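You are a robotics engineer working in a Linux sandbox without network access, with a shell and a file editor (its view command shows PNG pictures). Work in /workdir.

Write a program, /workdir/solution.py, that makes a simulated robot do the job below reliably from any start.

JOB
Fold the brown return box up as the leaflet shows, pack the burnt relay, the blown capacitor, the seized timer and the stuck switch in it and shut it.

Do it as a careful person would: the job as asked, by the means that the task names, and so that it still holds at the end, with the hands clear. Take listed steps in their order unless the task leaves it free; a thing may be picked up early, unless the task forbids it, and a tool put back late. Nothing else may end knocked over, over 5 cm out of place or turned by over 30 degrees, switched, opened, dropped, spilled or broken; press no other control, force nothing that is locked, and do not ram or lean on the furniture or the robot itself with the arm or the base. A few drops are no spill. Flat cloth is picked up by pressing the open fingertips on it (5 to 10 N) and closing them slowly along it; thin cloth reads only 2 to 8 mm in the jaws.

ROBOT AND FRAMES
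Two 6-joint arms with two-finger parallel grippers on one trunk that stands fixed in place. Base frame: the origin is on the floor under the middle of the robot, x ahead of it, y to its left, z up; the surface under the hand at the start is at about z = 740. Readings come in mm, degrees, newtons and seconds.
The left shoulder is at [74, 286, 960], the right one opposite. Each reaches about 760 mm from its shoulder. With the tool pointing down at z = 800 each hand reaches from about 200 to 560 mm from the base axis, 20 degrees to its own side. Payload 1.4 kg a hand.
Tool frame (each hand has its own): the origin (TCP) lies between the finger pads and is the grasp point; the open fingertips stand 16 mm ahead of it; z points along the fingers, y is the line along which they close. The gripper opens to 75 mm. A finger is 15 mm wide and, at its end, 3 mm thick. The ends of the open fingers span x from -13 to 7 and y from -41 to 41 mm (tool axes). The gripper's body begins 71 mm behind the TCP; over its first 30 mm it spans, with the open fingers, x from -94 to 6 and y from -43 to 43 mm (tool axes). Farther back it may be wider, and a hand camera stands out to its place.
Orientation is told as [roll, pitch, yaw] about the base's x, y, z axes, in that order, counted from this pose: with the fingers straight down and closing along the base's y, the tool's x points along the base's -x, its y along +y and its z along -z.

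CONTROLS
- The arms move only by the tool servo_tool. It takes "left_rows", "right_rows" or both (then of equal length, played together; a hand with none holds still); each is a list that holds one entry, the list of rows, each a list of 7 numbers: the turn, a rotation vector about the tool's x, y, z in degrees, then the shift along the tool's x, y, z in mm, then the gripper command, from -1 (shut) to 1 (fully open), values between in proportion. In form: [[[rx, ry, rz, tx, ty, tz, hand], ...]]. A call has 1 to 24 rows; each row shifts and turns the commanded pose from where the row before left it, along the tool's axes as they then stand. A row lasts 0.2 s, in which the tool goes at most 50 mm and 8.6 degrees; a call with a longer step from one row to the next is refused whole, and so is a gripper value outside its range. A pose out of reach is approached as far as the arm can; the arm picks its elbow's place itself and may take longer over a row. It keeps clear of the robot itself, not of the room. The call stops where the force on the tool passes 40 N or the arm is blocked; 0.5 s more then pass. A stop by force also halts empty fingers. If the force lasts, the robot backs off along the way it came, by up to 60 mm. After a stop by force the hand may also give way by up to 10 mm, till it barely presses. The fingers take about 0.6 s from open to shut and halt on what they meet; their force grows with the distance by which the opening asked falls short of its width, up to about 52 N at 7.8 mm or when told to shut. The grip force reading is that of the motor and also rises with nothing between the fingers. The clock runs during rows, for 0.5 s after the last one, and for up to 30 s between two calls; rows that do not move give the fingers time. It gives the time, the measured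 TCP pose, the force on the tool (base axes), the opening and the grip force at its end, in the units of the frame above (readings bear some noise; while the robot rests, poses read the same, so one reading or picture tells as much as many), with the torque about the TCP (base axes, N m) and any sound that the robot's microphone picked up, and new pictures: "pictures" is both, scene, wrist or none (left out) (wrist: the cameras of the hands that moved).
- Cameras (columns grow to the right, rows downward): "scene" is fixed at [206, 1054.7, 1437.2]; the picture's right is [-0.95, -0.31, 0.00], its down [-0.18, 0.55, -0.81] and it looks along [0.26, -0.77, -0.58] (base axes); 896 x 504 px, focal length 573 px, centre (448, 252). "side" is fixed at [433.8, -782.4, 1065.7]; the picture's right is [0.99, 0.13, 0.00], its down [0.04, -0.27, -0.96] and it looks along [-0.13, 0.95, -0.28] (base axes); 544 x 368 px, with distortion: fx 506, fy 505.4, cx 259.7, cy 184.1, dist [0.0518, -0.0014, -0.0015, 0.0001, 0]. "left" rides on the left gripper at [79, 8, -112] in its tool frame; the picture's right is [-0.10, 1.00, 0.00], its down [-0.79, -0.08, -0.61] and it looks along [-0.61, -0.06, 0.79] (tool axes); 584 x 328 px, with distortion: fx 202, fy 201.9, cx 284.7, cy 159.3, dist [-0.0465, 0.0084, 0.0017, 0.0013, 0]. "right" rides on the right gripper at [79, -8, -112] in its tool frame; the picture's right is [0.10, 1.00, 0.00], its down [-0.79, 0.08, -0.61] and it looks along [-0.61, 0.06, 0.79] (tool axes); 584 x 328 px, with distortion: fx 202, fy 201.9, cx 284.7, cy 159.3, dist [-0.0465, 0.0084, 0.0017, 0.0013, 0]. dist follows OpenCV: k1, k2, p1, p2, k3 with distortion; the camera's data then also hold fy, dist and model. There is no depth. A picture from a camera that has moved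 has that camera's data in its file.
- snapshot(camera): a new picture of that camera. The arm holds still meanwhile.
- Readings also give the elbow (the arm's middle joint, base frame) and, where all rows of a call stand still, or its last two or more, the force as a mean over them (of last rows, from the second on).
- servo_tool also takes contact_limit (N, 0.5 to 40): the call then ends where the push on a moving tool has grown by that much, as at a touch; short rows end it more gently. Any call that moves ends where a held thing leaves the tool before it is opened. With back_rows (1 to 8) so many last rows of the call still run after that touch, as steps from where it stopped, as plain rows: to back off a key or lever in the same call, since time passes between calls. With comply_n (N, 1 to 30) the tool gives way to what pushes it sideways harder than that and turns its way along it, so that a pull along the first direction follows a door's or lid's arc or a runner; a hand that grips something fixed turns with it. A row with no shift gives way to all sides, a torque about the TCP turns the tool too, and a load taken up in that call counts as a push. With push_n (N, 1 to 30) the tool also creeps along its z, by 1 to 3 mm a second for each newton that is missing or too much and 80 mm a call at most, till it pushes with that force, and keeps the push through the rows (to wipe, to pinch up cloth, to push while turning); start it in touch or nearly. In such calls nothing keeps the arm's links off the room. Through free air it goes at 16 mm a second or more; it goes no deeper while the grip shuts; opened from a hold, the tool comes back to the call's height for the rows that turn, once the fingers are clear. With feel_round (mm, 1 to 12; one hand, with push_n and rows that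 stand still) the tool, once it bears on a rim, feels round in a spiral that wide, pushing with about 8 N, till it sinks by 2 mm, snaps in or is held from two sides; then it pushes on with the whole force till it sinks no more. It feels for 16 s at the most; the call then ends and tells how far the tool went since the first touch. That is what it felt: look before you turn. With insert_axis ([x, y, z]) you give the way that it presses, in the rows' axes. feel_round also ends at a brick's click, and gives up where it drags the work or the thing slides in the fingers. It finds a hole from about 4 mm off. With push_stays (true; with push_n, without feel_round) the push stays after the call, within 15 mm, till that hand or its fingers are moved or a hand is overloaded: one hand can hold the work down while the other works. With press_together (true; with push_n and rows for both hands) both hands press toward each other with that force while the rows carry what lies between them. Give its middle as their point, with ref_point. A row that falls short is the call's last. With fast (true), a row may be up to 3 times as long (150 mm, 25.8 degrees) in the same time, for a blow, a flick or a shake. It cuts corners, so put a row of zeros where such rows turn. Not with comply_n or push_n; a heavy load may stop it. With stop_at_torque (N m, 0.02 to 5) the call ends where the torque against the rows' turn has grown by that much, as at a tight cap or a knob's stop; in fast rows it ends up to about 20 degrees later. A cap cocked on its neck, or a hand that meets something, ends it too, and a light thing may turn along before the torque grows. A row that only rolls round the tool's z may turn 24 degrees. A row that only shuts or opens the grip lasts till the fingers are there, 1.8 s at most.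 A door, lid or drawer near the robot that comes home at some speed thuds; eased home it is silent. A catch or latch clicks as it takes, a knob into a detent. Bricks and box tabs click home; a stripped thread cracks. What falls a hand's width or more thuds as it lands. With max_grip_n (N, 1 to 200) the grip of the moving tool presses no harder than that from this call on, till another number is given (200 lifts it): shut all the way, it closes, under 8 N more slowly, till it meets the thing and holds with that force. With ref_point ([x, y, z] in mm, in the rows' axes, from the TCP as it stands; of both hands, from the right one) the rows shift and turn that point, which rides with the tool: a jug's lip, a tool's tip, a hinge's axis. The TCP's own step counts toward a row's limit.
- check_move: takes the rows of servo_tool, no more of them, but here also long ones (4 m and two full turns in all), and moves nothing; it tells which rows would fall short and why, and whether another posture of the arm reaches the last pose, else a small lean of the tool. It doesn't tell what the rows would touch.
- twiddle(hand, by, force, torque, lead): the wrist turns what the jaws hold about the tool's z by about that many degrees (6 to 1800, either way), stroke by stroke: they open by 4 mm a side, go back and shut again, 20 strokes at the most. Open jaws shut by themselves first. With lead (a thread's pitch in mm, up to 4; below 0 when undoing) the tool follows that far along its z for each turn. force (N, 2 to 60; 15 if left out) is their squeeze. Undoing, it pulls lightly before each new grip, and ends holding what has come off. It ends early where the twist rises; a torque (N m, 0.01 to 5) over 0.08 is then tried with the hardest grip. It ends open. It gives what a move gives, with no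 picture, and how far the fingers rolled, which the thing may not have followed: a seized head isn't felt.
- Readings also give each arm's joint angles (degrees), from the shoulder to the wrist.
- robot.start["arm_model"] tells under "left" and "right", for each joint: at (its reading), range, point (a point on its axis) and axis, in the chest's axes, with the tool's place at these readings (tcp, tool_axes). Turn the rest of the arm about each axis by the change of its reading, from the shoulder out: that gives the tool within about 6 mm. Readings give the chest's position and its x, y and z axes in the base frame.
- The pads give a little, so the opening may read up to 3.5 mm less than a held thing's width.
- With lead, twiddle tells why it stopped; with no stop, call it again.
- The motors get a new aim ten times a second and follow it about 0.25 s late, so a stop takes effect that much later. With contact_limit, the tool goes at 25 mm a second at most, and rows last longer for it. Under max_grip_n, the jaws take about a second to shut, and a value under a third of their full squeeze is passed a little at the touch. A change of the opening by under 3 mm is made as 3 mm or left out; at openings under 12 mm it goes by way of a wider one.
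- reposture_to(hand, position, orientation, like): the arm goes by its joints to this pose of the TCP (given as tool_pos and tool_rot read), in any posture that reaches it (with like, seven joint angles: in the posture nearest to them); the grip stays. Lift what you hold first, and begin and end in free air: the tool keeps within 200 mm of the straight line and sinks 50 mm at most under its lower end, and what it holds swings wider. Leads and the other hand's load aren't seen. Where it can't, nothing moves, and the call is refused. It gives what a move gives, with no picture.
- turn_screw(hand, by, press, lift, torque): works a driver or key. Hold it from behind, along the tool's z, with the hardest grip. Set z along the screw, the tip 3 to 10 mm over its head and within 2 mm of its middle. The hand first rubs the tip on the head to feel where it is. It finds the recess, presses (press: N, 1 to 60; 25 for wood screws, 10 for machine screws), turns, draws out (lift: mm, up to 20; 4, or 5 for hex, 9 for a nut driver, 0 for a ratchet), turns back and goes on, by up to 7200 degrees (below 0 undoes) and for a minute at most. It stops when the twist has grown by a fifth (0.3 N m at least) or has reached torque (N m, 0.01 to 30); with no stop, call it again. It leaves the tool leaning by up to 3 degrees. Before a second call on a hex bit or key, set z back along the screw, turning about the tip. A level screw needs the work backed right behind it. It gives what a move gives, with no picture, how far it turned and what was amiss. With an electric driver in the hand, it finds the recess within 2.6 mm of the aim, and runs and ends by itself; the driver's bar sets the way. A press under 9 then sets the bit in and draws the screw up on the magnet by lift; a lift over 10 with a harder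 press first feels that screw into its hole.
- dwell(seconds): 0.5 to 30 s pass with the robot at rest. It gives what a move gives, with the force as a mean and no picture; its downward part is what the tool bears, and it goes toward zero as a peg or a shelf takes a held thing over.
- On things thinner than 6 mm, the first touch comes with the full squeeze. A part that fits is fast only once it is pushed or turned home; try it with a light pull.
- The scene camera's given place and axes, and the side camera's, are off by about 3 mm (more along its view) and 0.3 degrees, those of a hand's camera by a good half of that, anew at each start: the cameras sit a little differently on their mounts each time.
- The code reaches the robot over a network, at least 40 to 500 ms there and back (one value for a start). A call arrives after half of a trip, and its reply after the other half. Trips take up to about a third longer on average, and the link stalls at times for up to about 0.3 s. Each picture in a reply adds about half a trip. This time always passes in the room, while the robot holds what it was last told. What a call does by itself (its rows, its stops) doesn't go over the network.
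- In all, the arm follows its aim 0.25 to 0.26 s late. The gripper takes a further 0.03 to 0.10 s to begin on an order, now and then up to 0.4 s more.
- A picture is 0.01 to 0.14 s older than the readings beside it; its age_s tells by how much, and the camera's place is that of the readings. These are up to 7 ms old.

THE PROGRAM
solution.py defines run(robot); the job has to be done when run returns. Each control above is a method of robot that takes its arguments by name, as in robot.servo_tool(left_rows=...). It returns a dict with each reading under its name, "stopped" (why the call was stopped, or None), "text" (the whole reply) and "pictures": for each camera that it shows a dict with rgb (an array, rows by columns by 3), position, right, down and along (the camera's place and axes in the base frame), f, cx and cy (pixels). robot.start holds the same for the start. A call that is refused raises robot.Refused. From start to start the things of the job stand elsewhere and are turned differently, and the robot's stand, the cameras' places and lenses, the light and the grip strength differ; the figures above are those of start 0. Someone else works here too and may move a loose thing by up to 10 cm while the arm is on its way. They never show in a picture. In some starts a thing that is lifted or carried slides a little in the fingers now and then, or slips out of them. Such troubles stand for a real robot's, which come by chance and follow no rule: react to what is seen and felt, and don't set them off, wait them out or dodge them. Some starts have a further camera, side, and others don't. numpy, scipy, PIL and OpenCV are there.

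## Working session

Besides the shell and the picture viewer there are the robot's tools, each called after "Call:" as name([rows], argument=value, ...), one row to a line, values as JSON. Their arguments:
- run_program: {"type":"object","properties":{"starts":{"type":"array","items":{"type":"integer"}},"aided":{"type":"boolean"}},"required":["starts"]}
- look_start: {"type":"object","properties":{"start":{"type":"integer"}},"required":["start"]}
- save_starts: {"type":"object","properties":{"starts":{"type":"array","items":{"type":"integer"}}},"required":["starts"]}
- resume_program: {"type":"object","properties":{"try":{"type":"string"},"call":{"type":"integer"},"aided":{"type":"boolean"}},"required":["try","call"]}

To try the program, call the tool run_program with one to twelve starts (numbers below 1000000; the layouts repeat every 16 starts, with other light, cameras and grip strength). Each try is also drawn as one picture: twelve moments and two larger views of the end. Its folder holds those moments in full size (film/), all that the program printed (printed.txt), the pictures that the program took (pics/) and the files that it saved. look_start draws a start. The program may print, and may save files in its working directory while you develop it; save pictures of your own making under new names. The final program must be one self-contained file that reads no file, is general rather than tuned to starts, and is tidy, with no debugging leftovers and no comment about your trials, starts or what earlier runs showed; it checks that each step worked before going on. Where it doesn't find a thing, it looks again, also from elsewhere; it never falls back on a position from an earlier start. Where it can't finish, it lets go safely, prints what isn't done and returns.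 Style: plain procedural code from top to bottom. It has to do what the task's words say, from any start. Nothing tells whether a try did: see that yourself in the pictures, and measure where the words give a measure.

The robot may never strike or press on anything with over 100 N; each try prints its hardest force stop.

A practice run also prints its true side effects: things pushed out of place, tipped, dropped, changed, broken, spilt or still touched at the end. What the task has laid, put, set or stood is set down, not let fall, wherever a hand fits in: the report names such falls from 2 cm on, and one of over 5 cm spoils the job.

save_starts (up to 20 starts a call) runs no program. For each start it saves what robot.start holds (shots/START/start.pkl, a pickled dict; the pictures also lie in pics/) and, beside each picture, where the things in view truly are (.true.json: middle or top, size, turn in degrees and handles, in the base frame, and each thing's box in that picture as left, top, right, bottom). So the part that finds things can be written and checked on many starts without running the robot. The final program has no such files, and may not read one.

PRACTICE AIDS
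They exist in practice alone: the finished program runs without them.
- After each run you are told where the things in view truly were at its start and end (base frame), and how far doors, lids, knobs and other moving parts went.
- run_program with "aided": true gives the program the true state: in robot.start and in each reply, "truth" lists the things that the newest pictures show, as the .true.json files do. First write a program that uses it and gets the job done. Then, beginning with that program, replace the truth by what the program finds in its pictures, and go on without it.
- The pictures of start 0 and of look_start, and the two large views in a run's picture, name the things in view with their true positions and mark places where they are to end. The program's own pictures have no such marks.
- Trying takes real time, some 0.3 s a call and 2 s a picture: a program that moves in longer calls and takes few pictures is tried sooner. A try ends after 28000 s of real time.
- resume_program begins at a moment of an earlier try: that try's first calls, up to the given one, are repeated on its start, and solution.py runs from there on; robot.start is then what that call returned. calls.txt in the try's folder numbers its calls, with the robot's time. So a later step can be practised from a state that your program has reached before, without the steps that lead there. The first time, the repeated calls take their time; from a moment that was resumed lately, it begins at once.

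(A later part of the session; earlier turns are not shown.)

```bash
cd /workdir; sed -n 1,420p p/e_fold.py
```

```text
# ---------------------------------------------------------------- ways of handling the card

def crease(middle, out, up=UP):
    """A crease by a point of it, the way out along its flat panel, and the way in which that folds."""
    return SimpleNamespace(middle=middle, out=out, up=up, axis=np.cross(out, up), swing=np.eye(3))


def ray(K, a):
    return K.out * cos(a) + K.up * sin(a)


def arc(K, a, r):
    return K.middle + r * ray(K, a)


def polar(K, point):
    x, y = np.array([K.out, K.up]) @ (point - K.middle)
    return wrap(heading((x, y)) - 90) + 90, np.hypot(x, y)


def poise(hand, u, v, toward, work, lean=26, above=60):
    """Brings a hand over a point that it is to hold down, and the other to its place, axes and opening for work."""
    place = at(u, v, 3)
    R = across(hand, place, toward, lean, toward)
    R = swing_to_reach(hand, toward, [(place + 90 * UP, R), (place + 30 * toward, R)]) @ R
    go_both(**{hand: (place + above * UP, R, 0), OTHER[hand]: work})
    look(hand)
    return at(u, v, 3), R


def take_wall(hand, u, v, R, newtons):
    """Grips a side wall. Gives the tool axes that it is held with."""
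    before = S.heading
    go(hand, at(u, v, 28) - 50 * R[:, 2], R, 40)
    look(hand)
    place, R = at(u, v, 28), turn(UP, S.heading - before) @ R
    ahead = lag(hand)
    move(hand, [to(place + ahead - 35 * R[:, 2], R), to(place + ahead)], step=15)
    settle(hand, place)
    if not 0.8 < grip(hand, newtons) < 5 or tip(hand)[2] > place[2] + 10:
        raise Trouble('the %s hand missed the side wall' % hand)
    return R


def walls_up():
    return [side for side in HANDS[::-1] if fold(side + ' side') > 70]


def slide(station):
    """Draws the box over the table by a side wall."""
    for hand, side, v in product(HANDS[::-1], walls_up(), (0, -35, 35)):
        point, R = np.array([91.5 * SIGN[side], v]), across(hand, at(91.5 * SIGN[side], v), S.U)
        path = sliding_path(point, R, station)
        if all(reaches(hand, place + z * UP, Q) for place, Q in path for z in (0, 60)):
            break
    else:
        raise Trouble('the box is out of reach')
    rest(OTHER[hand])
    path = sliding_path(point, take_wall(hand, *point, R, 30), station)
    ahead = lag(hand) * UP
    move(hand, [to(place + ahead, Q) for place, Q in path[1:]], step=16, swing=5)
    settle(hand, path[-1][0])
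    held = opening(hand) > 0.8
    release(hand, 30, 55 * UP)
    believe(np.r_[station[:2], S.fit[2:FOLDS], station[2], S.fit[FOLDS + 1:]])
    if not held:
        raise Trouble('the box slipped from the %s hand' % hand)
    look(hand, 14, 5)


def sliding_path(point, R, station):
    """Places and axes for a hand that holds a point (u, v) of the box while that goes to a station."""
    change = station - box_pose()
    change[2] = wrap(change[2])
    return [(np.array([*placed(box_pose() + k * change, point), S.origin[2] + 28]), turn(UP, k * change[2]) @ R)
            for k in np.linspace(0, 1, 7)]


def bring(station):
    """Gets the box to a station unless it is there."""
    for _ in range(3):
        if misplaced(box_pose(), station) < 1.5:
            return
        slide(station) if walls_up() else push_blank()
    raise Trouble('the box would not go into place')


def finger(hand, K, a):
    """Tool axes for pushing a panel over with the shut fingers. They turn with it, so as to bear on its edge."""
    return turn(K.axis, -np.interp(a, [36, 65, 100, 130], [48, 20, -6, 12])) @ K.swing @ across(hand, K.middle, K.out)


def sweeping_start(hand, K, length, pitch=0):
    """Sets the swing that a hand needs all through folding a panel. Gives the place, axes and opening to start at."""
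    for swing in sorted(range(-40, 41, 5), key=abs):
        K.swing = turn(S.U, pitch) @ turn(K.out, swing)
        if all(reaches(hand, arc(K, a, length + r), finger(hand, K, a)) for a, r in ((8, 25), (35, 70), (100, 0), (160, 25))):
            return arc(K, 0, length + 28) + 65 * UP, finger(hand, K, 0), 0
    raise Trouble('the %s hand cannot reach its work' % hand)


def get_under(hand, K, length, depth, height):
    """Feels for the table beside a panel, then slips the shut fingertips under its edge, a little above the table."""
    R, ahead = finger(hand, K, 0), lag(hand) * [1, 1, 0]
    spot = arc(K, 0, length + 22) + ahead
    move(hand, [to(spot + 15 * UP), pressing(hand, spot, R, -3 * UP)], step=14)
    K.middle[2] = tip(hand)[2]
    move(hand, [to(arc(K, 0, length + 22) + ahead + 12 * UP, R), to(arc(K, 0, length + 4) + height * UP),
                to(arc(K, 0, length - depth - 5) + height * UP)], step=12)


def sweep(hand, K, length, stands, press):
    """Pushes a panel that stands at an angle on round its crease, presses it flat if told to, and lets it come back.

    The arm is soft, so it is led ahead of the panel; the holding hand tells how far the card gives way."""
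    push, lever = 3.8 if stands < 40 else 1.5, length - 12 - 3 * (45 < stands < 75)
    peak = np.interp(stands, [58, 70], [122, 108]) if press else 100
    K.middle[2] += 0.65 * (S.origin[2] + 1.5 - K.middle[2])
    middle, held = K.middle, tip(OTHER[hand])
    a, r = polar(K, tip(hand))
    for _ in range(14):
        b = min(a + 30, peak + 4)
        radius = lever if b > 90 else r + np.clip(lever - max(60 - b, 0) / 7 - r, -5.5, 10)
        place, onward = K.middle + radius * (cos(b) * K.out + sin(min(b, 80)) * UP), ray(K, np.clip(b + 90, 126, 173))
        move(hand, [pressing(hand, place, finger(hand, K, b), push * onward)], step=20)
        push = np.clip(push + 0.11 * (place - tip(hand)) @ onward, 1, 12)
        K.middle = middle + K.out * (K.out @ (tip(OTHER[hand]) - held))
        a, r = polar(K, tip(hand))
        if a > peak - 8 or r > length + 8:
            break
    R = finger(hand, K, a)
    if a > 60 and r > length + 1:
        path = [to(tip(hand) + 45 * UP, R)]
    else:
        if press and a > 90:
            a, R = 165, finger(hand, K, 165)
            move(hand, [pressing(hand, arc(K, b, lever), R, (push + share * (press - push)) * ray(K, b + 92))
                        for b, share in ((135, 0.1), (152, 0.3), (a, 1))], step=14)
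        path = [to(arc(K, b, lever), R) for b in np.linspace(a, 0.42 * a, 5)] + [to(arc(K, 0.42 * a, length + 25))]
    move(hand, path + [to(K.middle + 35 * K.out + 105 * UP)], step=20)


def rock(end):
    """Gives the front wall (end -1) or the back wall (1) its first bend by rocking the tray over that crease."""
    for hand, s in product(HANDS[::-1], (-1, 1)):
        R = turn(S.U, 24 * end) @ across(hand, at(91.5 * s, 35 * end), S.U)
        if all(reaches(hand, *rocked(91.5 * s, end, R, a)) for a in (-8, 0, 58)):
            break
    else:
        raise Trouble('the box is out of reach')
    rest(OTHER[hand])
    R = take_wall(hand, 91.5 * s, 35 * end, R, 50)
    move(hand, [pressing(hand, *rocked(91.5 * s, end, R, a), -9 * min(1, a / 14) * UP) for a in (14, 28, 42, 55)], step=20)
    move(hand, [to(*rocked(91.5 * s, end, R, a)) for a in (36, 18, 0)], step=20)
    release(hand, 30, -55 * R[:, 2])


def rocked(u, end, R, a):
    T, pivot = turn(S.U, -a * end), at(0, 81.6 * end)
    return pivot + T @ (at(u, 35 * end, 28) - pivot), T @ R


# ---------------------------------------------------------------- the sides and their ears

def edge_axes(hand, K, lean, corner):
    """Tool axes for lifting the blank's far edge; with corner, that end of the fingertip is lowest and leads."""
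    R, end = across(hand, arc(K, 0, 212), K.out, lean), S.V * np.sign(corner)
    return turn(np.cross(UP, end), abs(corner)) @ turn(np.cross(K.out, end), abs(corner)) @ R if corner else R


def lift_edge(hand, K, R, push):
    """Lifts the flat blank by its edge, which clings to a finger's pad. Tells whether that held."""
    ref = pad(R, K.out, 70)
    spot = arc(K, 0, 247) + lag(hand) * [1, 1, 0]
    move(hand, [to(spot + 18 * UP, R), pressing(hand, spot, R, -4 * UP, ref)], ref, step=14)
    K.middle[2] = tip(hand, ref)[2]
    move(hand, [pressing(hand, arc(K, 0, 232), R, -n * K.out - 5 * UP, ref) for n in (3, push)], ref, step=10)
    r, path = polar(K, tip(hand, ref))[1], []
    for a in (0, 3, 6, 10, 16, 25, 35, 45, 56, 42, 28):
        Q = turn(K.axis, np.interp(a, [0, 35, 56], [0, 24.5, 31])) @ R
        Q = swing_to_reach(hand, Q[:, 1], [(arc(K, a, r - 40), Q)], ref, 70) @ Q
        path.append(pressing(hand, arc(K, a, r), Q, ray(K, a + 90) - push * ray(K, a), ref))
    for part in (path[:6], path[6:9]):
        move(hand, part, ref, step=20)
        if polar(K, tip(hand, ref))[1] < r - 4.5 * push:
            move(hand, [to(arc(K, 25, r + 30), R), to(arc(K, 0, 250) + 50 * UP)], ref)
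            return False
    move(hand, path[9:] + [to(arc(K, 27, r + 22), R), to(arc(K, 22, r + 50))], ref)
    return True


def bend_side(side):
    """Gives a side wall its first bend: one hand holds it down, the other tilts the rest of the blank up."""
    s, hand, name = SIGN[side], OTHER[side], side + ' side'
    bring(FLAT_STATION)
    inward = -s * S.U
    R = across(hand, at(-120 * s, 0), inward, 5)
    pin(side, *poise(side, 116 * s, 20, inward, (at(-120 * s, 0, 60), R, 70), 35, 45), 20, 3 * inward)
    look(hand)
    K = crease(at(91.5 * s, 0), -s * S.U)
    for lean, corner, push in ((5, 7, 6), (5, -7, 6), (16, 0, 6), (10, 7, 9), (10, -7, 9)):
        if lift_edge(hand, K, edge_axes(hand, K, lean, s * corner), push):
            break
    unpin(side)
    expect(name, 16)
    look(side, 14, 4, [(name, 0, 36)] + [(hand + ' side', 0, 50)] * creased(hand + ' side'))
    if fold(name) < 6:
        raise Trouble('the %s did not bend' % name)


def raise_side(side):
    """Folds a side wall far over, so that it springs back to upright."""
    s, holder, name = SIGN[side], OTHER[side], side + ' side'
    bring(FLAT_STATION)
    for press, enough in ((31, 86.5), (33, 86), (35, 85.5), (35, 84.5), (35, 80)):
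        K = crease(at(91.5 * s, 0, 1.5), s * S.U)
        pin(holder, *poise(holder, -40 * s, 0, K.out, sweeping_start(side, K, 49)), 22, 4 * K.out)
        look(side)
        K.middle = at(91.5 * s, 0, 1.5)
        get_under(side, K, 49, 10, 3)
        sweep(side, K, 49, fold(name), press)
        unpin(holder)
        expect(name, 86)
        for end in ('front', 'back'):
            expect('%s %s ear' % (side, end), -25)
        go(holder, at(25 * s, -20, 105), upright(S.heading))
        look(holder, unsure=[(name, 0, 112), (side + ' front ear', -60, 10), (side + ' back ear', -60, 10)])
        if fold(name) > enough:
            return
    raise Trouble('the %s does not stand' % name)


def ear_crease(side, end):
    s = SIGN[side]
    K = crease(at(91.5 * s, 78.3 * end, 28), end * S.V, -s * S.U)
    K.swing = swing_to_reach(side, S.U, [(arc(K, a, 42) + 52 * UP, ear_axes(K, a)) for a in (-30, 0, 50)])
    return K


def ear_axes(K, a):
    return turn(K.axis, a) @ K.swing @ upright(S.heading)


def swing_ear(hand, K, start):
    """Grips an ear and turns it inward."""
    R, ahead = ear_axes(K, max(start, -30)), lag(hand)
    move(hand, [to(arc(K, start, 38) + ahead + 35 * UP, R, 50), to(arc(K, start, 38) + ahead)], step=15)
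    if 0.8 < grip(hand, 25) < 5:
        move(hand, [pressing(hand, arc(K, a, 38), ear_axes(K, a), 1.5 * ray(K, a + 90))
                    for a in np.linspace(max(start, -30), 68, 8)[1:]], step=12)
    release(hand, 30, 45 * UP)


def pinch_ear(hand, K, start, lead):
    """Pushes an ear on round with one finger, and pinches it flat against its side wall.

    The finger widens upward, so it meets the ear by lead nearer to the crease than its tip is."""
    R = ear_axes(K, 0)
    ref = pad(R, K.up, 60)
    path = [pressing(hand, arc(K, a, np.interp(a, [start, 70], [50 - lead, 35])) + lead * K.out - 2 * UP, R,
                     (a > start) * 1.5 * ray(K, a + 90), ref) for a in np.linspace(start, 130, 7)]
    move(hand, [to(path[0][0] + 45 * UP, R, 60)], ref, step=30)
    move(hand, path, ref, step=14)
    flat = K.middle - 31 * K.out + 2 * K.up - 3 * UP
    move(hand, [to(flat + lag(hand) * [0.5, 0.5, 0], R, 0, 5), to(None, rows=2)], max_grip_n=30)
    away = flat + 8 * K.up + (42 + lead) * K.out
    move(hand, [to(flat + 8 * K.up + 6 * K.out, R, 50, 3), to(away), to(away + 50 * UP)], step=18)


def fold_ear(side, end):
    s, holder, name = SIGN[side], OTHER[side], side + (' back ear' if end > 0 else ' front ear')
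    bring(FLAT_STATION)
    K = ear_crease(side, end)
    work = arc(K, fold(name), 38) + 48 * UP, ear_axes(K, np.clip(fold(name), -30, 0)), 50
    pin(holder, *poise(holder, -42 * s, -25 * end, s * S.U, work))
    look(side, unsure=[(name, -60, 100)])
    if fold(name) < 10:
        swing_ear(side, ear_crease(side, end), fold(name))
        expect(name, 30)
        look(side, unsure=[(name, -60, 100)])
    if fold(name) >= 5:
        pinch_ear(side, ear_crease(side, end), fold(name) - (35 if end > 0 else 50), 7 if end > 0 else 23)
        expect(name, 88)
        look(side, unsure=[(name, -60, 100)])
    unpin(holder)
    if fold(name) < 80:
        raise Trouble('the %s does not stay in' % name)


# ---------------------------------------------------------------- the front wall

def straddling(K, v, z, gap, lean, push, down, rows=0):
    """A waypoint with the right hand's outer fingertip at v and z from the front crease, pushing in and down."""
    place = K.middle - v * K.out + (z - 1.5) * UP + gap / 2 * (UP * sin(lean) - K.out * cos(lean))
    return pressing('right', place, across('right', K.middle, K.out, lean), -push * K.out - down * UP, TIP, gap, rows)


def stand_front():
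    """Holds the floor down and stands the front wall up, with the right hand's jaws astride it. Gives its crease."""
    K = crease(at(0, -81.7, 1.5), -S.V)
    R = across('right', K.middle, K.out, 50)
    pin('left', *poise('left', -10, 16, K.out, (arc(K, 0, 130) + 70 * UP, R, 0), 30, 70), 20, 3 * K.out)
    look('right', unsure=[('front wall', 0, 60)] + [('wall top', 0, 70), ('inner wall', 0, 90)] * creased('wall top'))
    if fold('front wall') < 6:
        raise Trouble('the front wall did not bend')
    K = crease(at(0, -81.7, 1.5), -S.V)
    poses = (-90, 22, 0, 0), (-50, 24, 1.5, 0), (-25, 29, 2, 0), (-10, 33, 3, 1)
    if fold('wall top') < 20:
        get_under('right', K, 102, 10, 8)
        move('right', [pressing('right', arc(K, a, np.interp(a, [45, 70], [93, 86])), R,
                                1.8 * ray(K, a + 90) - (a < 50) * 1.5 * ray(K, a)) for a in range(20, 71, 10)], step=14)
        poses = (-60, 40, 1.5, 0), (-36, 44, 2, 0), (-18, 42, 3, 1)
    move('right', [straddling(K, v, z, 56, 50, push, down, 2) for v, z, push, down in (*poses, (-3, 36, 4, 2))],
         step=10, max_grip_n=200)
    return K


def roll_front(K):
    """Rolls the inner wall down over the ears, between the fingers. Gives a place to hold the doubled wall at."""
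    for name, angle in (('front wall', 52), ('wall top', 56), ('inner wall', 32)):
        expect(name, angle)
    for push in (4, 7, 9):
        move('right', [straddling(K, -3, 35, 46, 36, push, 3)], step=10)
        for z, gap, lean, down in ((34, 34, 32, 5), (33, 28, 22, 9), (30, 28, 0, 12), (16, 28, 0, 12), (12, 28, 0, 18)):
            if lean or tip('right')[2] > K.middle[2] + 15:
                move('right', [straddling(K, -3, z, gap, lean, push - np.interp(z, [16, 33], [2, 0]), down, 3)], step=10)
        if tip('right')[2] < K.middle[2] + 32:
            break
        move('right', [straddling(K, -20, 52, 46, 0, 0, 0), straddling(K, -20, 32, 56, 50, 0, 0),
                       straddling(K, -3, 32, 56, 50, 5, 1)], step=12)
    else:
        raise Trouble('the inner wall would not go down')
    for gap in (22, 16, 10):
        move('right', [straddling(K, -3, 12, gap, 0, 1, 0, 2)])
    if not 6.5 < grip('right', 25) < 12:
        raise Trouble('the inner wall did not roll in')
    wall = tip('right') * [1, 1, 0] + ((K.middle[2] + S.origin[2]) / 2 + 25) * UP
    release('right', 20, wall - tip('right'))
    return wall


def seat_tabs(wall):
    """Holds the doubled wall lightly and pushes it down till both tabs have clicked, then presses its top square."""
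    R = across('right', wall, S.V)
    for u, squeeze, push in ((0, 9, 30), (0, 14, 35), (40, 12, 33), (-40, 12, 33)):
        if S.clicks < 2:
            move('right', [to(wall + u * S.U + lag('right'), R)], step=15)
            grip('right', squeeze)
            ahead = lag('right') * [1, 1, 0]
            move('right', [pressing('right', tip('right') + ahead - 0.25 * push * UP, R, -push * UP)], step=5)
            move('right', [to(tip('right') + ahead, R), to(None, gap=20)], step=15)
    release('right', 22 if S.clicks > 1 else 60, 70 * UP)
    unpin('left')
    rest('left')
    if S.clicks < 2:
        raise Trouble('the tabs did not click into their slots')
    for name in ('front wall', 'wall top', 'inner wall', 'left front ear', 'right front ear', 'left side', 'right side'):
        expect(name, 90)
    top, R = wall + 2 * S.V + 28 * UP, across('right', wall, S.U)
    move('right', [to(top + 18 * UP, R, 40)])
    settle('right', top + 12 * UP)
    ahead = lag('right') * [1, 1, 0]
    move('right', [to(top + ahead), pressing('right', top + ahead, R, -34 * UP)], step=5)
    move('right', [to(top + ahead, R), to(top + 45 * UP)], step=20)


def fold_front():
    bring(MAIN_STATION)
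    if fold('front wall') < 10:
        rock(-1)
        expect('front wall', 22)
    S.clicks = 0
    seat_tabs(roll_front(stand_front()))
    look('right', 14, 4)


# ---------------------------------------------------------------- the lid

def bend_back():
    """Bends the back wall a little, so that the lid floats over the table."""
    bring(MAIN_STATION)
    rock(1)
    expect('back wall', 16)
    expect('lid', 1)
    go('right', at(0, 20, 110), upright(S.heading), 75)
    look('right', 14, 4, [('back wall', 0, 36)] + [(side + ' back ear', 60, 100) for side in HANDS])
    if fold('back wall') < 8:
        for side in HANDS:
            if fold(side + ' back ear') < 84:
                fold_ear(side, 1)
        raise Trouble('the back wall did not bend')


def fold_on_lid(hand, name, u, v, out, length, press, pitch):
    """Gets under a panel of the floating lid, holds the lid down with the other hand and folds the panel."""
    holder = OTHER[hand]
    K = crease(at(u, v, 1.5), out)
    held = poise(holder, -u / 6, 192, out, sweeping_start(hand, K, length, pitch), above=85)
    look(hand)
    K.middle = at(u, v, 1.5)
    get_under(hand, K, length, 20, 8)
    move(hand, [pressing(hand, arc(K, 0, length - 21) + lag(hand) * [1, 1, 0], finger(hand, K, 0), -7 * UP - 1.5 * out)], step=12)
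    pin(holder, *held, 22, 4 * out)
    sweep(hand, K, length, fold(name), press)
    unpin(holder)
    expect(name, 90 if press else 50)
    if press:
        place, R = at(0, 160, 105), across(holder, S.origin, out, 12, out)
        go(holder, place, swing_to_reach(holder, out, [(place, R)]) @ R)
    look(holder if press else hand, 10, 3, [(name, 0, 112), ('back wall', 0, 36)])


def fold_wing(side):
    for _ in range(3):
        bring(WING_STATIONS[side])
        fold_on_lid(side, side + ' wing', 86.7 * SIGN[side], 220, SIGN[side] * S.U, 42, 15, 18)
        if fold(side + ' wing') > 85:
            return
```

```bash
cd /workdir; sed -n 420,680p p/e_fold.py; cat p/z_debug.py; cat build.py; cat x_cap.py
```

```text
            return
    if fold(side + ' wing') < 78:
        raise Trouble('the %s wing does not stand' % side)


def fold_flap():
    """Folds the flap only so far that it stays springy and will hold the lid shut."""
    for _ in range(3):
        bring(MAIN_STATION)
        fold_on_lid('left', 'flap', 0, 283.7, S.V, 40, 0, 0)
        if fold('flap') > 37:
            return
    raise Trouble('the flap did not fold')


def behind_lid(wall, lid, r, off):
    """The point off the lid's outer face, r from its crease, with the back wall and the lid at these angles."""
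    return on_panel('lid', 0, 130.4 + r, -off, {'back wall': wall, 'lid': lid})


def raise_back():
    bring(MAIN_STATION)
    R = across('left', at(0, 200), S.V, 50)
    pin('right', *poise('right', 0, 5, S.V, (at(0, 350, 90), R, 0), 18, 75))
    look('left', unsure=[('back wall', 0, 56)])
    wall, lid = fold('back wall'), fold('lid')
    under = behind_lid(wall, lid, 125, 18)
    under[2] = max(under[2], TABLE + 3)
    move('left', [to(under + 70 * S.V), to(under)], step=20)
    move('left', [to(behind_lid(wall + (90 - wall) * k, lid, 120, 12 - 9 * k)) for k in (0.2, 0.4, 0.6, 0.8, 1)]
         + [to(behind_lid(90, *point)) for point in ((lid, 120, 25), (0, 25, 25), (0, 20, 3), (0, 20, -18))], step=20)
    move('left', [to(at(0, 150, 80)), to(at(0, 280, 90))])
    unpin('right')
    expect('back wall', 30)
    expect('lid', 3)
    look('right', 14, 4, [('back wall', 10, 70), ('lid', 0, 36)])
    if fold('back wall') < 21:
        raise Trouble('the back wall did not come up')


# ---------------------------------------------------------------- packing and shutting

SLOTS = ((38, 32), (-38, 32), (38, -27), (-38, -27))


def in_tray(place):
    return np.all(np.abs(in_box(place)[:2]) < (90, 80))


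def parts_in_box():
    """Where in the box the right hand's camera sees parts."""
    go('right', at(-10, -15, 95), upright(0, 5), 75)
    view = look('right')
    return [in_box(part.place) for part in parts_near(righted(view, S.fit[3:6]), S.origin, 100, PART_TOP + 3)
            if in_tray(part.place)]


def pack_part(part):
    slot = max(SLOTS, key=lambda slot: min(apart(np.array([*slot, 0]), S.packed), 50))
    goal = at(*slot, 3)
    taken = take_part(part, [(goal, S.heading - 90, 25)], S.spots)
    if not taken:
        S.spots.append(part.place)
    elif taken[1] is not goal:
        if put_down(*taken, 65):
            S.spots.append(taken[1])
    elif carry(taken[0], at(*slot, S.level + 68), taken[2], S.level + 68):
        look(taken[0])
        if put_down(taken[0], at(*slot, 3), taken[2], 0):
            S.packed.append(np.array([*slot, 0]))


def pack():
    bring(MAIN_STATION)
    rest('left')
    S.room_at = lambda place: off_blank(place, box_pose()) > 40
    S.spots, S.parked, S.surveys = sorted(S.spots + S.parked, key=lambda spot: spot[0]), [], 0
    for _ in range(24):
        if not S.spots or len(S.packed) >= len(PARTS) and not S.surveys:
            if len(parts_in_box()) >= len(PARTS) or len(S.packed) >= len(PARTS) and S.surveys:
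                return
            S.spots = [spot for spot in survey() if not in_tray(spot)]
            continue
        spot = S.spots.pop()
        seen = [part for part in inspect(spot) if not in_tray(part.place)]
        if seen and not (in_tray(spot) and apart(seen[0].place, S.spots) < 30):
            S.spots = [spot for spot in S.spots if apart(spot, [seen[0].place]) > 30]
            if len(S.packed) >= len(PARTS):
                S.packed = parts_in_box()
            pack_part(seen[0])
        elif in_tray(spot):
            S.packed.append(in_box(spot))
    raise Trouble('only %d of the parts are in the box' % len(S.packed))


def move_both(left, right, step, **options):
    """Moves the end of the left hand's lower finger, its jaws wide open, and the middle of the right hand's tips."""
    low = pad(S.command['left'][1], S.V, 75)
    play({'left': spread('left', left, low, step, 8), 'right': spread('right', right, TIP, step, 8)}, **options)


def backing(place, lean, push=0, down=0, rows=0):
    """A waypoint with the left hand's lower fingertip at a place behind the box, pushing forward and down."""
    L = facing('left', lean)
    return pressing('left', place, L, -push * S.V - down * UP, pad(L, S.V, 75), 75, rows)


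def tucking(place, lean, gap, push=0, down=0, rows=0, side=1):
    """A waypoint with the right hand's upper (side 1) or lower fingertip at a place, pushing back and down."""
    R = facing('right', lean)
    return pressing('right', place - R @ (pad(R, side * S.V, gap) - TIP), R, push * S.V - down * UP, TIP, gap, rows)


def facing(hand, lean):
    """Tool axes with the tips swung toward the box and outward, set right by the turn that the hand was seen to be off."""
    R = across(hand, S.origin, -SIGN[hand] * S.V, lean)
    return Rotation.from_rotvec(np.radians(S.askew[hand])).as_matrix() @ turn(R[:, 1], -23) @ R


def finger_end(hand, side):
    return tip(hand, pad(read_pose(hand)[1], side, opening(hand)))


def lean_lid_over():
    """The left hand's open jaws stand the back wall up and tip the lid over the tray, which the right hand stops."""
    R = across('right', at(0, -80), -S.V, 45)
    go_both((at(0, 350, 55), facing('left', 54), 75), (at(0, -140, 75), R, 0))
    look('right', unsure=[('back wall', 10, 90), ('lid', -12, 80)])
    stop = at(0, -86, 28) + lag('right')
    look('left')
    move_both([backing(at(0, 285, 14), 54)], [to(stop - 25 * S.V), to(stop)], 15)
    move_both([backing(at(0, v, z), 54, push, down) for v, z, push, down in ((160, 30, 2, 0), (110, 35, 3, 1), (83, 35, 7, 1))],
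              [pressing('right', stop, R, 4 * S.V, rows=10)], 14)
    back = finger_end('left', S.V)
    move_both([backing(back, 39, 5, 2, 4)], [to(None)], 14)
    move_both([backing(back, 39, 1.5, 2.5, 3)],
              [to(stop, R, rows=3), to(stop - 50 * S.V + 20 * UP), tucking(at(0, -140, 135), 75, 60)], 25)
    expect('back wall', 90)
    expect('lid', 61)
    look('right', unsure=[('lid', 42, 78)])


def tuck_flap():
    """The right hand's upper finger folds the flap in till its lower one meets the front wall, then lowers it behind that."""
    back, lid, flap = finger_end('left', S.V), fold('lid'), fold('flap')
    ahead = lag('right')
    touch = on_panel('flap', 0, 283.7 + 28, -1.5)
    move('right', [tucking(touch + ahead + share * (14 * UP - 12 * S.V), 75, 60) for share in (1, 0)], step=12)
    for share, push in ((0.3, 1.5), (0.6, 3), (0.85, 6), (1, 13)):
        place = on_panel('flap', 0, 283.7 + 28, -1.5, {'lid': lid + share * (66 - lid), 'flap': flap + share * (102 - flap)})
        move_both([backing(back, 39, max(push, 2), 2.5, 3)], [tucking(place, 75, 60, push, 0.7, 3)], 12)
    lower = finger_end('right', -S.V)
    for lean, gap, rear in ((68, 42, 36), (56, 28, 31), (43, 21, 27)):
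        move_both([backing(back, rear, 13, 2.5, 3)], [tucking(lower, lean, gap, 13, 2, 3, -1)], 12)
    upper = finger_end('right', S.V)
    move_both([backing(back, 20, 3, 4, 4), backing(back, 14, 2, 6, 4)],
              [tucking(upper, 43, 21, 0, 2, 4), tucking(upper - 25 * S.V + 3 * UP, 43, 21, rows=4), to(upper - 45 * S.V + 50 * UP)], 15)
    believe(np.r_[at(0, np.clip(in_box(lower)[1] + 78, -15, 15)), S.fit[3:]])


def lid_is_shut():
    """Whether a picture from the front shows the lid shut rather than in one of the ways that it springs open."""
    move('right', [tucking(at(0, -190, 120), 55, 75)])
    view, fits = take_view('right'), []
    for angles in ((90, 90, 90), (88, 64, 30), (65, 54, 50), (50, 53, 50)):
        for name, angle in zip(('back wall', 'lid', 'flap'), angles):
            expect(name, angle)
        unsure = [(name, fold(name) - 10, fold(name) + 4) for name in ('lid', 'back wall', 'flap')]
        fits.append(fit_view(view, 14, 4, unsure))
    fit = max(fits, key=lambda fit: merit(view, fit))
    adopt(fit, unsure)
    return support(view, fit)[2] > 0.75 and fold('lid') + fold('back wall') > 172


def shut_lid():
    if misplaced(box_pose(), MAIN_STATION) > 4:
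        bring(MAIN_STATION)
    lean_lid_over()
    tuck_flap()
    R, rim = across('right', at(0, -65), S.V), at(0, -65, 52)
    go('right', rim + 45 * UP, R, 24, clear=0)
    ahead = lag('right') * [1, 1, 0]
    move('right', [to(rim + ahead), pressing('right', rim + ahead, R, -10 * UP)], step=8)
    back = finger_end('left', S.V)
    move_both([backing(back + 5 * S.V + 5 * UP, 20), backing(back + 40 * S.V + 70 * UP, 30)], [to(None)], 15)
    move('right', [to(rim + ahead, R), to(rim + 20 * UP, rows=3), to(rim + 60 * UP - 30 * S.V)], step=15)
    rest('left')
    if not lid_is_shut():
        expect('flap', 55)
        raise Trouble('the lid does not stay shut')


# ---------------------------------------------------------------- the job

STEPS = [('find the box', first_look), ('clear the table', clear_table),
         ('bend the left side', bend_side, 'left'), ('bend the right side', bend_side, 'right'),
         ('raise the left side', raise_side, 'left'), ('raise the right side', raise_side, 'right'),
         ('fold in the right front ear', fold_ear, 'right', -1), ('fold in the left front ear', fold_ear, 'left', -1),
         ('fold in the right back ear', fold_ear, 'right', 1), ('fold in the left back ear', fold_ear, 'left', 1),
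         ('fold the front wall', fold_front), ('bend the back wall', bend_back),
         ('fold the right wing', fold_wing, 'right'), ('fold the left wing', fold_wing, 'left'),
         ('fold the flap', fold_flap), ('raise the back wall', raise_back),
         ('pack the parts', pack), ('shut the lid', shut_lid)]
ATTEMPTS = 4


def begin(robot):
    S.robot, S.reply = robot, robot.start
    S.command = {hand: read_pose(hand) for hand in HANDS}
    S.gap = {hand: opening(hand) for hand in HANDS}
    S.twist, S.pinned, S.carrying, S.changed = dict.fromkeys(HANDS, 0), {}, None, []
    S.camera, S.compared, S.offset = 'scene', set(), {camera: np.zeros(3) for camera in ('scene', *HANDS)}
    S.creased, S.askew = np.zeros(len(PANELS), bool), dict.fromkeys(HANDS, np.zeros(3))
    S.spots, S.parked, S.packed, S.missed, S.surveys, S.clicks = [], [], [], [], 0, 0
    S.first_views = [make_view(camera, robot.start['pictures'][camera]) for camera in ('scene', *HANDS)]
    believe(np.r_[430, 130, TABLE, np.zeros(3 + len(PANELS))])


def let_go():
    """Sets down what is carried, and draws both hands back from the box."""
    if S.carrying:
        S.spots.append(S.carrying[1])
        put_down(*S.carrying, 68)
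    for hand in sorted(HANDS, key=lambda hand: hand in S.pinned):
        if hand in S.pinned:
            unpin(hand)
        elif tip(hand)[2] < TABLE + 70:
            move(hand, [to(tip(hand), read_pose(hand)[1])])
            release(hand, np.clip(opening(hand) + 12, 25, 75), -70 * read_pose(hand)[1][:, 2])


def carry_out(what, step, *arguments):
    """Does a step, and starts it anew after trouble. Tells whether it got done."""
    S.changed, S.margin = [], 10
    for attempt in range(ATTEMPTS):
        try:
            if attempt:
                let_go()
                find_again()
            step(*arguments)
            return True
        except (Trouble, S.robot.Refused) as trouble:
            print('Trouble when trying to %s: %s.' % (what, trouble))
    return False


def run(robot):
    begin(robot)
    todo = list(STEPS)
    while todo and carry_out(*todo[0]):
        todo.pop(0)
    try:
        let_go()
        for hand in HANDS:
            rest(hand)
    except (Trouble, robot.Refused) as trouble:
        print('The hands could not be drawn back: %s.' % trouble)
    print('Not done: %s.' % ', '.join(step[0] for step in todo) if todo else 'The box is folded, packed and shut.')


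# ================================================================ DEVELOPMENT ONLY
import sys, time, pickle, base64, zlib, traceback
np.set_printoptions(precision=1, suppress=True, linewidth=250)
D = SimpleNamespace(t0=time.time(), file=open('log.txt', 'a'), T={}, looks=0, step='', n=0)
SHORT = {'right front ear': 'RFe', 'left front ear': 'LFe', 'right back ear': 'RBe', 'left back ear': 'LBe', 'right side': 'RS',
         'left side': 'LS', 'front wall': 'FW', 'wall top': 'WT', 'inner wall': 'IW', 'back wall': 'BW', 'lid': 'LID',
         'left lid wing': 'LW', 'right lid wing': 'RW', 'lid flap': 'FL', 'left wing': 'LW', 'right wing': 'RW', 'flap': 'FL'}
def log(*a):
    print(*a, file=D.file, flush=True)
def truth_line(r):
    T = {t['name'].replace('brown return box ', ''): t for t in r.get('truth') or []}
    D.T.update(T)
    s = ' '.join('%s=%.0f' % (SHORT[k], t['now']) for k, t in T.items() if k in SHORT and abs(t['now']) > 1.5)
    b = T.get('brown return box')
    return s + (' box(%.0f,%.0f,%.0f,%.0f t%s)' % (*b['centre'], b['yaw'] + 90, b['tilt']) if b else '')
def iv(v):
    return '(' + ','.join('%.0f' % x for x in v) + ')'
class Pictures(dict):
    def __missing__(s, k):
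        return None
_make_view = make_view
def make_view(camera, picture):
    return picture and _make_view(camera, picture)
class Proxy:
    def __init__(s, robot):
        s.r, s.start, s.Refused = robot, robot.start, robot.Refused
    def __getattr__(s, name):
        def call(**a):
            names = [f.name for f in traceback.extract_stack()[:-1]]
            names = [n for n in names[names.index('run_debug') + 1:] if n not in ('play', 'move', 'carry_out', 'look_debug', 'run_plain', '<listcomp>')]
            if name == 'servo_tool' and any(n in names[-1:] for n in PICS):
                a['pictures'] = 'wrist'
            r = getattr(s.r, name)(**a)
            D.n += 1
            old, S.reply = S.reply, r
            if name == 'servo_tool':
                kept = dict(S.command)
                for h in HANDS:
                    for row in a.get(h + '_rows', [[]])[0]:
                        p, R = S.command[h]
                        S.command[h] = p + R @ row[3:6], R @ Rotation.from_rotvec(np.radians(row[:3])).as_matrix()
                M = np.array([S.U, S.V, UP])
                hands = [h for h in HANDS if h + '_rows' in a]
                hands += [OTHER[hands[0]]] * (names[-2:] == ['fold_on_lid', 'pin'])
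                extra = [l[:230] for l in r['text'].split('\n') if not l.startswith(('left_', 'right_', 'time_s', 'chest', 'left joints', 'right joints', 'stops so far', 'picture'))]
                log(D.n, '%.0f/%.0f' % (time.time() - D.t0, r['time_s']), '>'.join(names[-2:]), 'r%d' % len(a[hands[0] + '_rows'][0]),
                    *['%s%s e%s F%s o%.0f' % (h[0].upper(), iv(in_box(tip(h))), iv(-M @ lag(h)), iv(M @ force(h)), opening(h)) for h in hands],
                    truth_line(r) if 'pictures' in a else '', *(['\n      !!', extra] if extra else []))
                S.command = kept
            elif name == 'snapshot':
                log(D.n, '   ', '>'.join(names[-3:-1]), a['camera'], 'TRUE', truth_line(r))
                D.shot = r
                pickle.dump((a['camera'], {**old, **r}, state()), open('shot%03d.pkl' % D.n, 'wb'))
            S.reply = old
            return r
        return call
def state():
    return pickle.loads(pickle.dumps({k: v for k, v in vars(S).items() if k not in ('robot', 'reply', 'room_at', 'first_views')}))
def fit_line():
    return ' '.join('%s=%.0f' % (SHORT[n], fold(n)) for n in NAMES[1:] if abs(fold(n)) > 1.5) + ' box(%.0f,%.0f,%.0f,%.0f) err%s off%s' % (*S.origin, S.heading, iv(S.fit[3:6]), iv(S.offset[S.camera]))
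_look, _locate, _carry_out, _parts_near, _spot_parts, _plan_push = look, locate, carry_out, parts_near, spot_parts, plan_push
def look_debug(camera, shift=8, spin=1.5, unsure=()):
    t = time.process_time()
    try:
        view = _look(camera, shift, spin, unsure)
        _, n, good = support(view, S.fit)
        log('        FIT', fit_line(), 'good %.2f of %d' % (good, n), [shift, spin, list(unsure)] if unsure else '', 'cpu %.1f' % (time.process_time() - t))
        return view
    except Trouble:
        log('        FIT failed', fit_line(), [shift, spin, list(unsure)])
        raise
look = look_debug
def locate(view, *a):
    found = _locate(view, *a)
    log('        LOCATE', view.camera, found, fit_line())
    return found
def true_parts():
    return ' '.join('%s%s' % (k.split()[1][:3], iv([*t['centre'], t['yaw'], t['tilt']])) for k, t in D.T.items() if k in PARTS)
def parts_near(*a):
    parts = _parts_near(*a)
    log('        PARTS', *['%s%s' % (p.name.split()[1][:3], iv([*p.place[:2], p.yaw])) for p in parts], '| TRUE', true_parts())
    return parts
_lid_is_shut = lid_is_shut
def lid_is_shut():
    done = _lid_is_shut()
    cam, r, _ = pickle.load(open('shot%03d.pkl' % D.n, 'rb'))
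    log('        FIT SHUT', done, fit_line(), 'good %.2f of %d' % support(make_view(cam, r['pictures'][cam]), S.fit)[:0:-1])
    return done
def spot_parts(*a):
    spots = _spot_parts(*a)
    log('        SPOTS', *[iv(p[:2]) for p in spots], '| TRUE', true_parts())
    return spots
def plan_push(*a):
    t = time.process_time()
    push = _plan_push(*a)
    log('        PUSH', push, '->', pushed(box_pose(), push), 'cpu %.1f' % (time.process_time() - t))
    return push
def carry_out(what, *a):
    k = [s[0] for s in ALL_STEPS].index(what)
    n = D.n
    log('=====', k, what, 'after call', n)
    pickle.dump(state(), open('state%02d.pkl' % k, 'wb'))
    t = S.reply['time_s']
    done = _carry_out(what, *a)
    D.step += '%d:%s/%.0fs%s ' % (k, n, S.reply['time_s'] - t, '' if done else ' FAILED')
    return done
_print = print
def print(*a, **k):
    _print(*(a if 'file' in k else [str(x)[:110] if str(x).startswith('Not done') else x for x in a]), **k)
    if 'file' not in k:
        log('#####', *a)
ALL_STEPS = list(STEPS)
run_plain, _begin = run, begin
def begin(robot):
    _begin(robot)
    truth_line(robot.start)
    D.n = D.spec[2]
    if D.spec[3]:
        vars(S).update(pickle.loads(zlib.decompress(base64.b64decode(D.spec[3]))))
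        S.room_at = lambda place: True
        S.board = vars(S).get('board', np.array([[475, 285, 740.0]]))
        S.changed, S.margin = [], 10
def run_debug(robot):
    D.spec = min(SPECS, key=lambda spec: abs(spec[0] - robot.start['time_s']))
    STEPS[:] = ALL_STEPS[D.spec[1]:LAST + 1]
    if D.spec[3]:
        robot.start['pictures'] = Pictures()
    try:
        run_plain(Proxy(robot))
    except Exception:
        print(traceback.format_exc()[-900:])
    print(D.step, 'real %.0f' % (time.time() - D.t0))
run = run_debug
"""build.py final | [TRY:STEP[:CALL[:STATE]] ...] [last=N] [pics=a,b] [tries=N] [extra=f] [out=f]"""
import sys, base64, zlib, re, glob
src=''.join(open(f'/workdir/p/{f}.py').read() for f in ('a_arm','b_see','c_look','d_parts','e_fold'))
args=[a for a in sys.argv[1:] if '=' not in a]; opts=dict(a.split('=') for a in sys.argv[1:] if '=' in a)
if args[:1]!=['final']:
    specs=[(0,0,0,'')]
    for a in args:
        d,first,*rest=a.split(':'); first=int(first); d=sorted(glob.glob(f'/workdir/runs/{d}*'))[0]
        k=int(rest[1]) if len(rest)>1 else first
        call=int(rest[0]) if rest and rest[0] else int(re.search(r'===== %d .* after call (\d+)'%k,open(d+'/log.txt').read())[1])
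        t=float(re.search(r'^%d (\S+) s'%call,open(d+'/calls.txt').read(),re.M)[1])
        specs.append((t,first,call,base64.b64encode(zlib.compress(open(f'{d}/state{k:02d}.pkl','rb').read())).decode()))
        print('resume',d.split('/')[-1],'call',call,'t',t)
    src+=open('/workdir/p/z_debug.py').read()+f"LAST, PICS, SPECS = {opts.get('last',99)}, {opts['pics'].split(',') if 'pics' in opts else []}, {specs!r}\n"
    src+=f"ATTEMPTS = {opts.get('tries',2)}\n"
    if 'extra' in opts: src+=open(opts['extra']).read()
open(opts.get('out','/workdir/solution.py'),'w').write(src); compile(src,'solution.py','exec'); print(len(src.split('\n')),'lines')

_carry_cap = carry_out
def carry_out(what, *a):
    return S.reply['time_s'] < 1330 and _carry_cap(what, *a)
```

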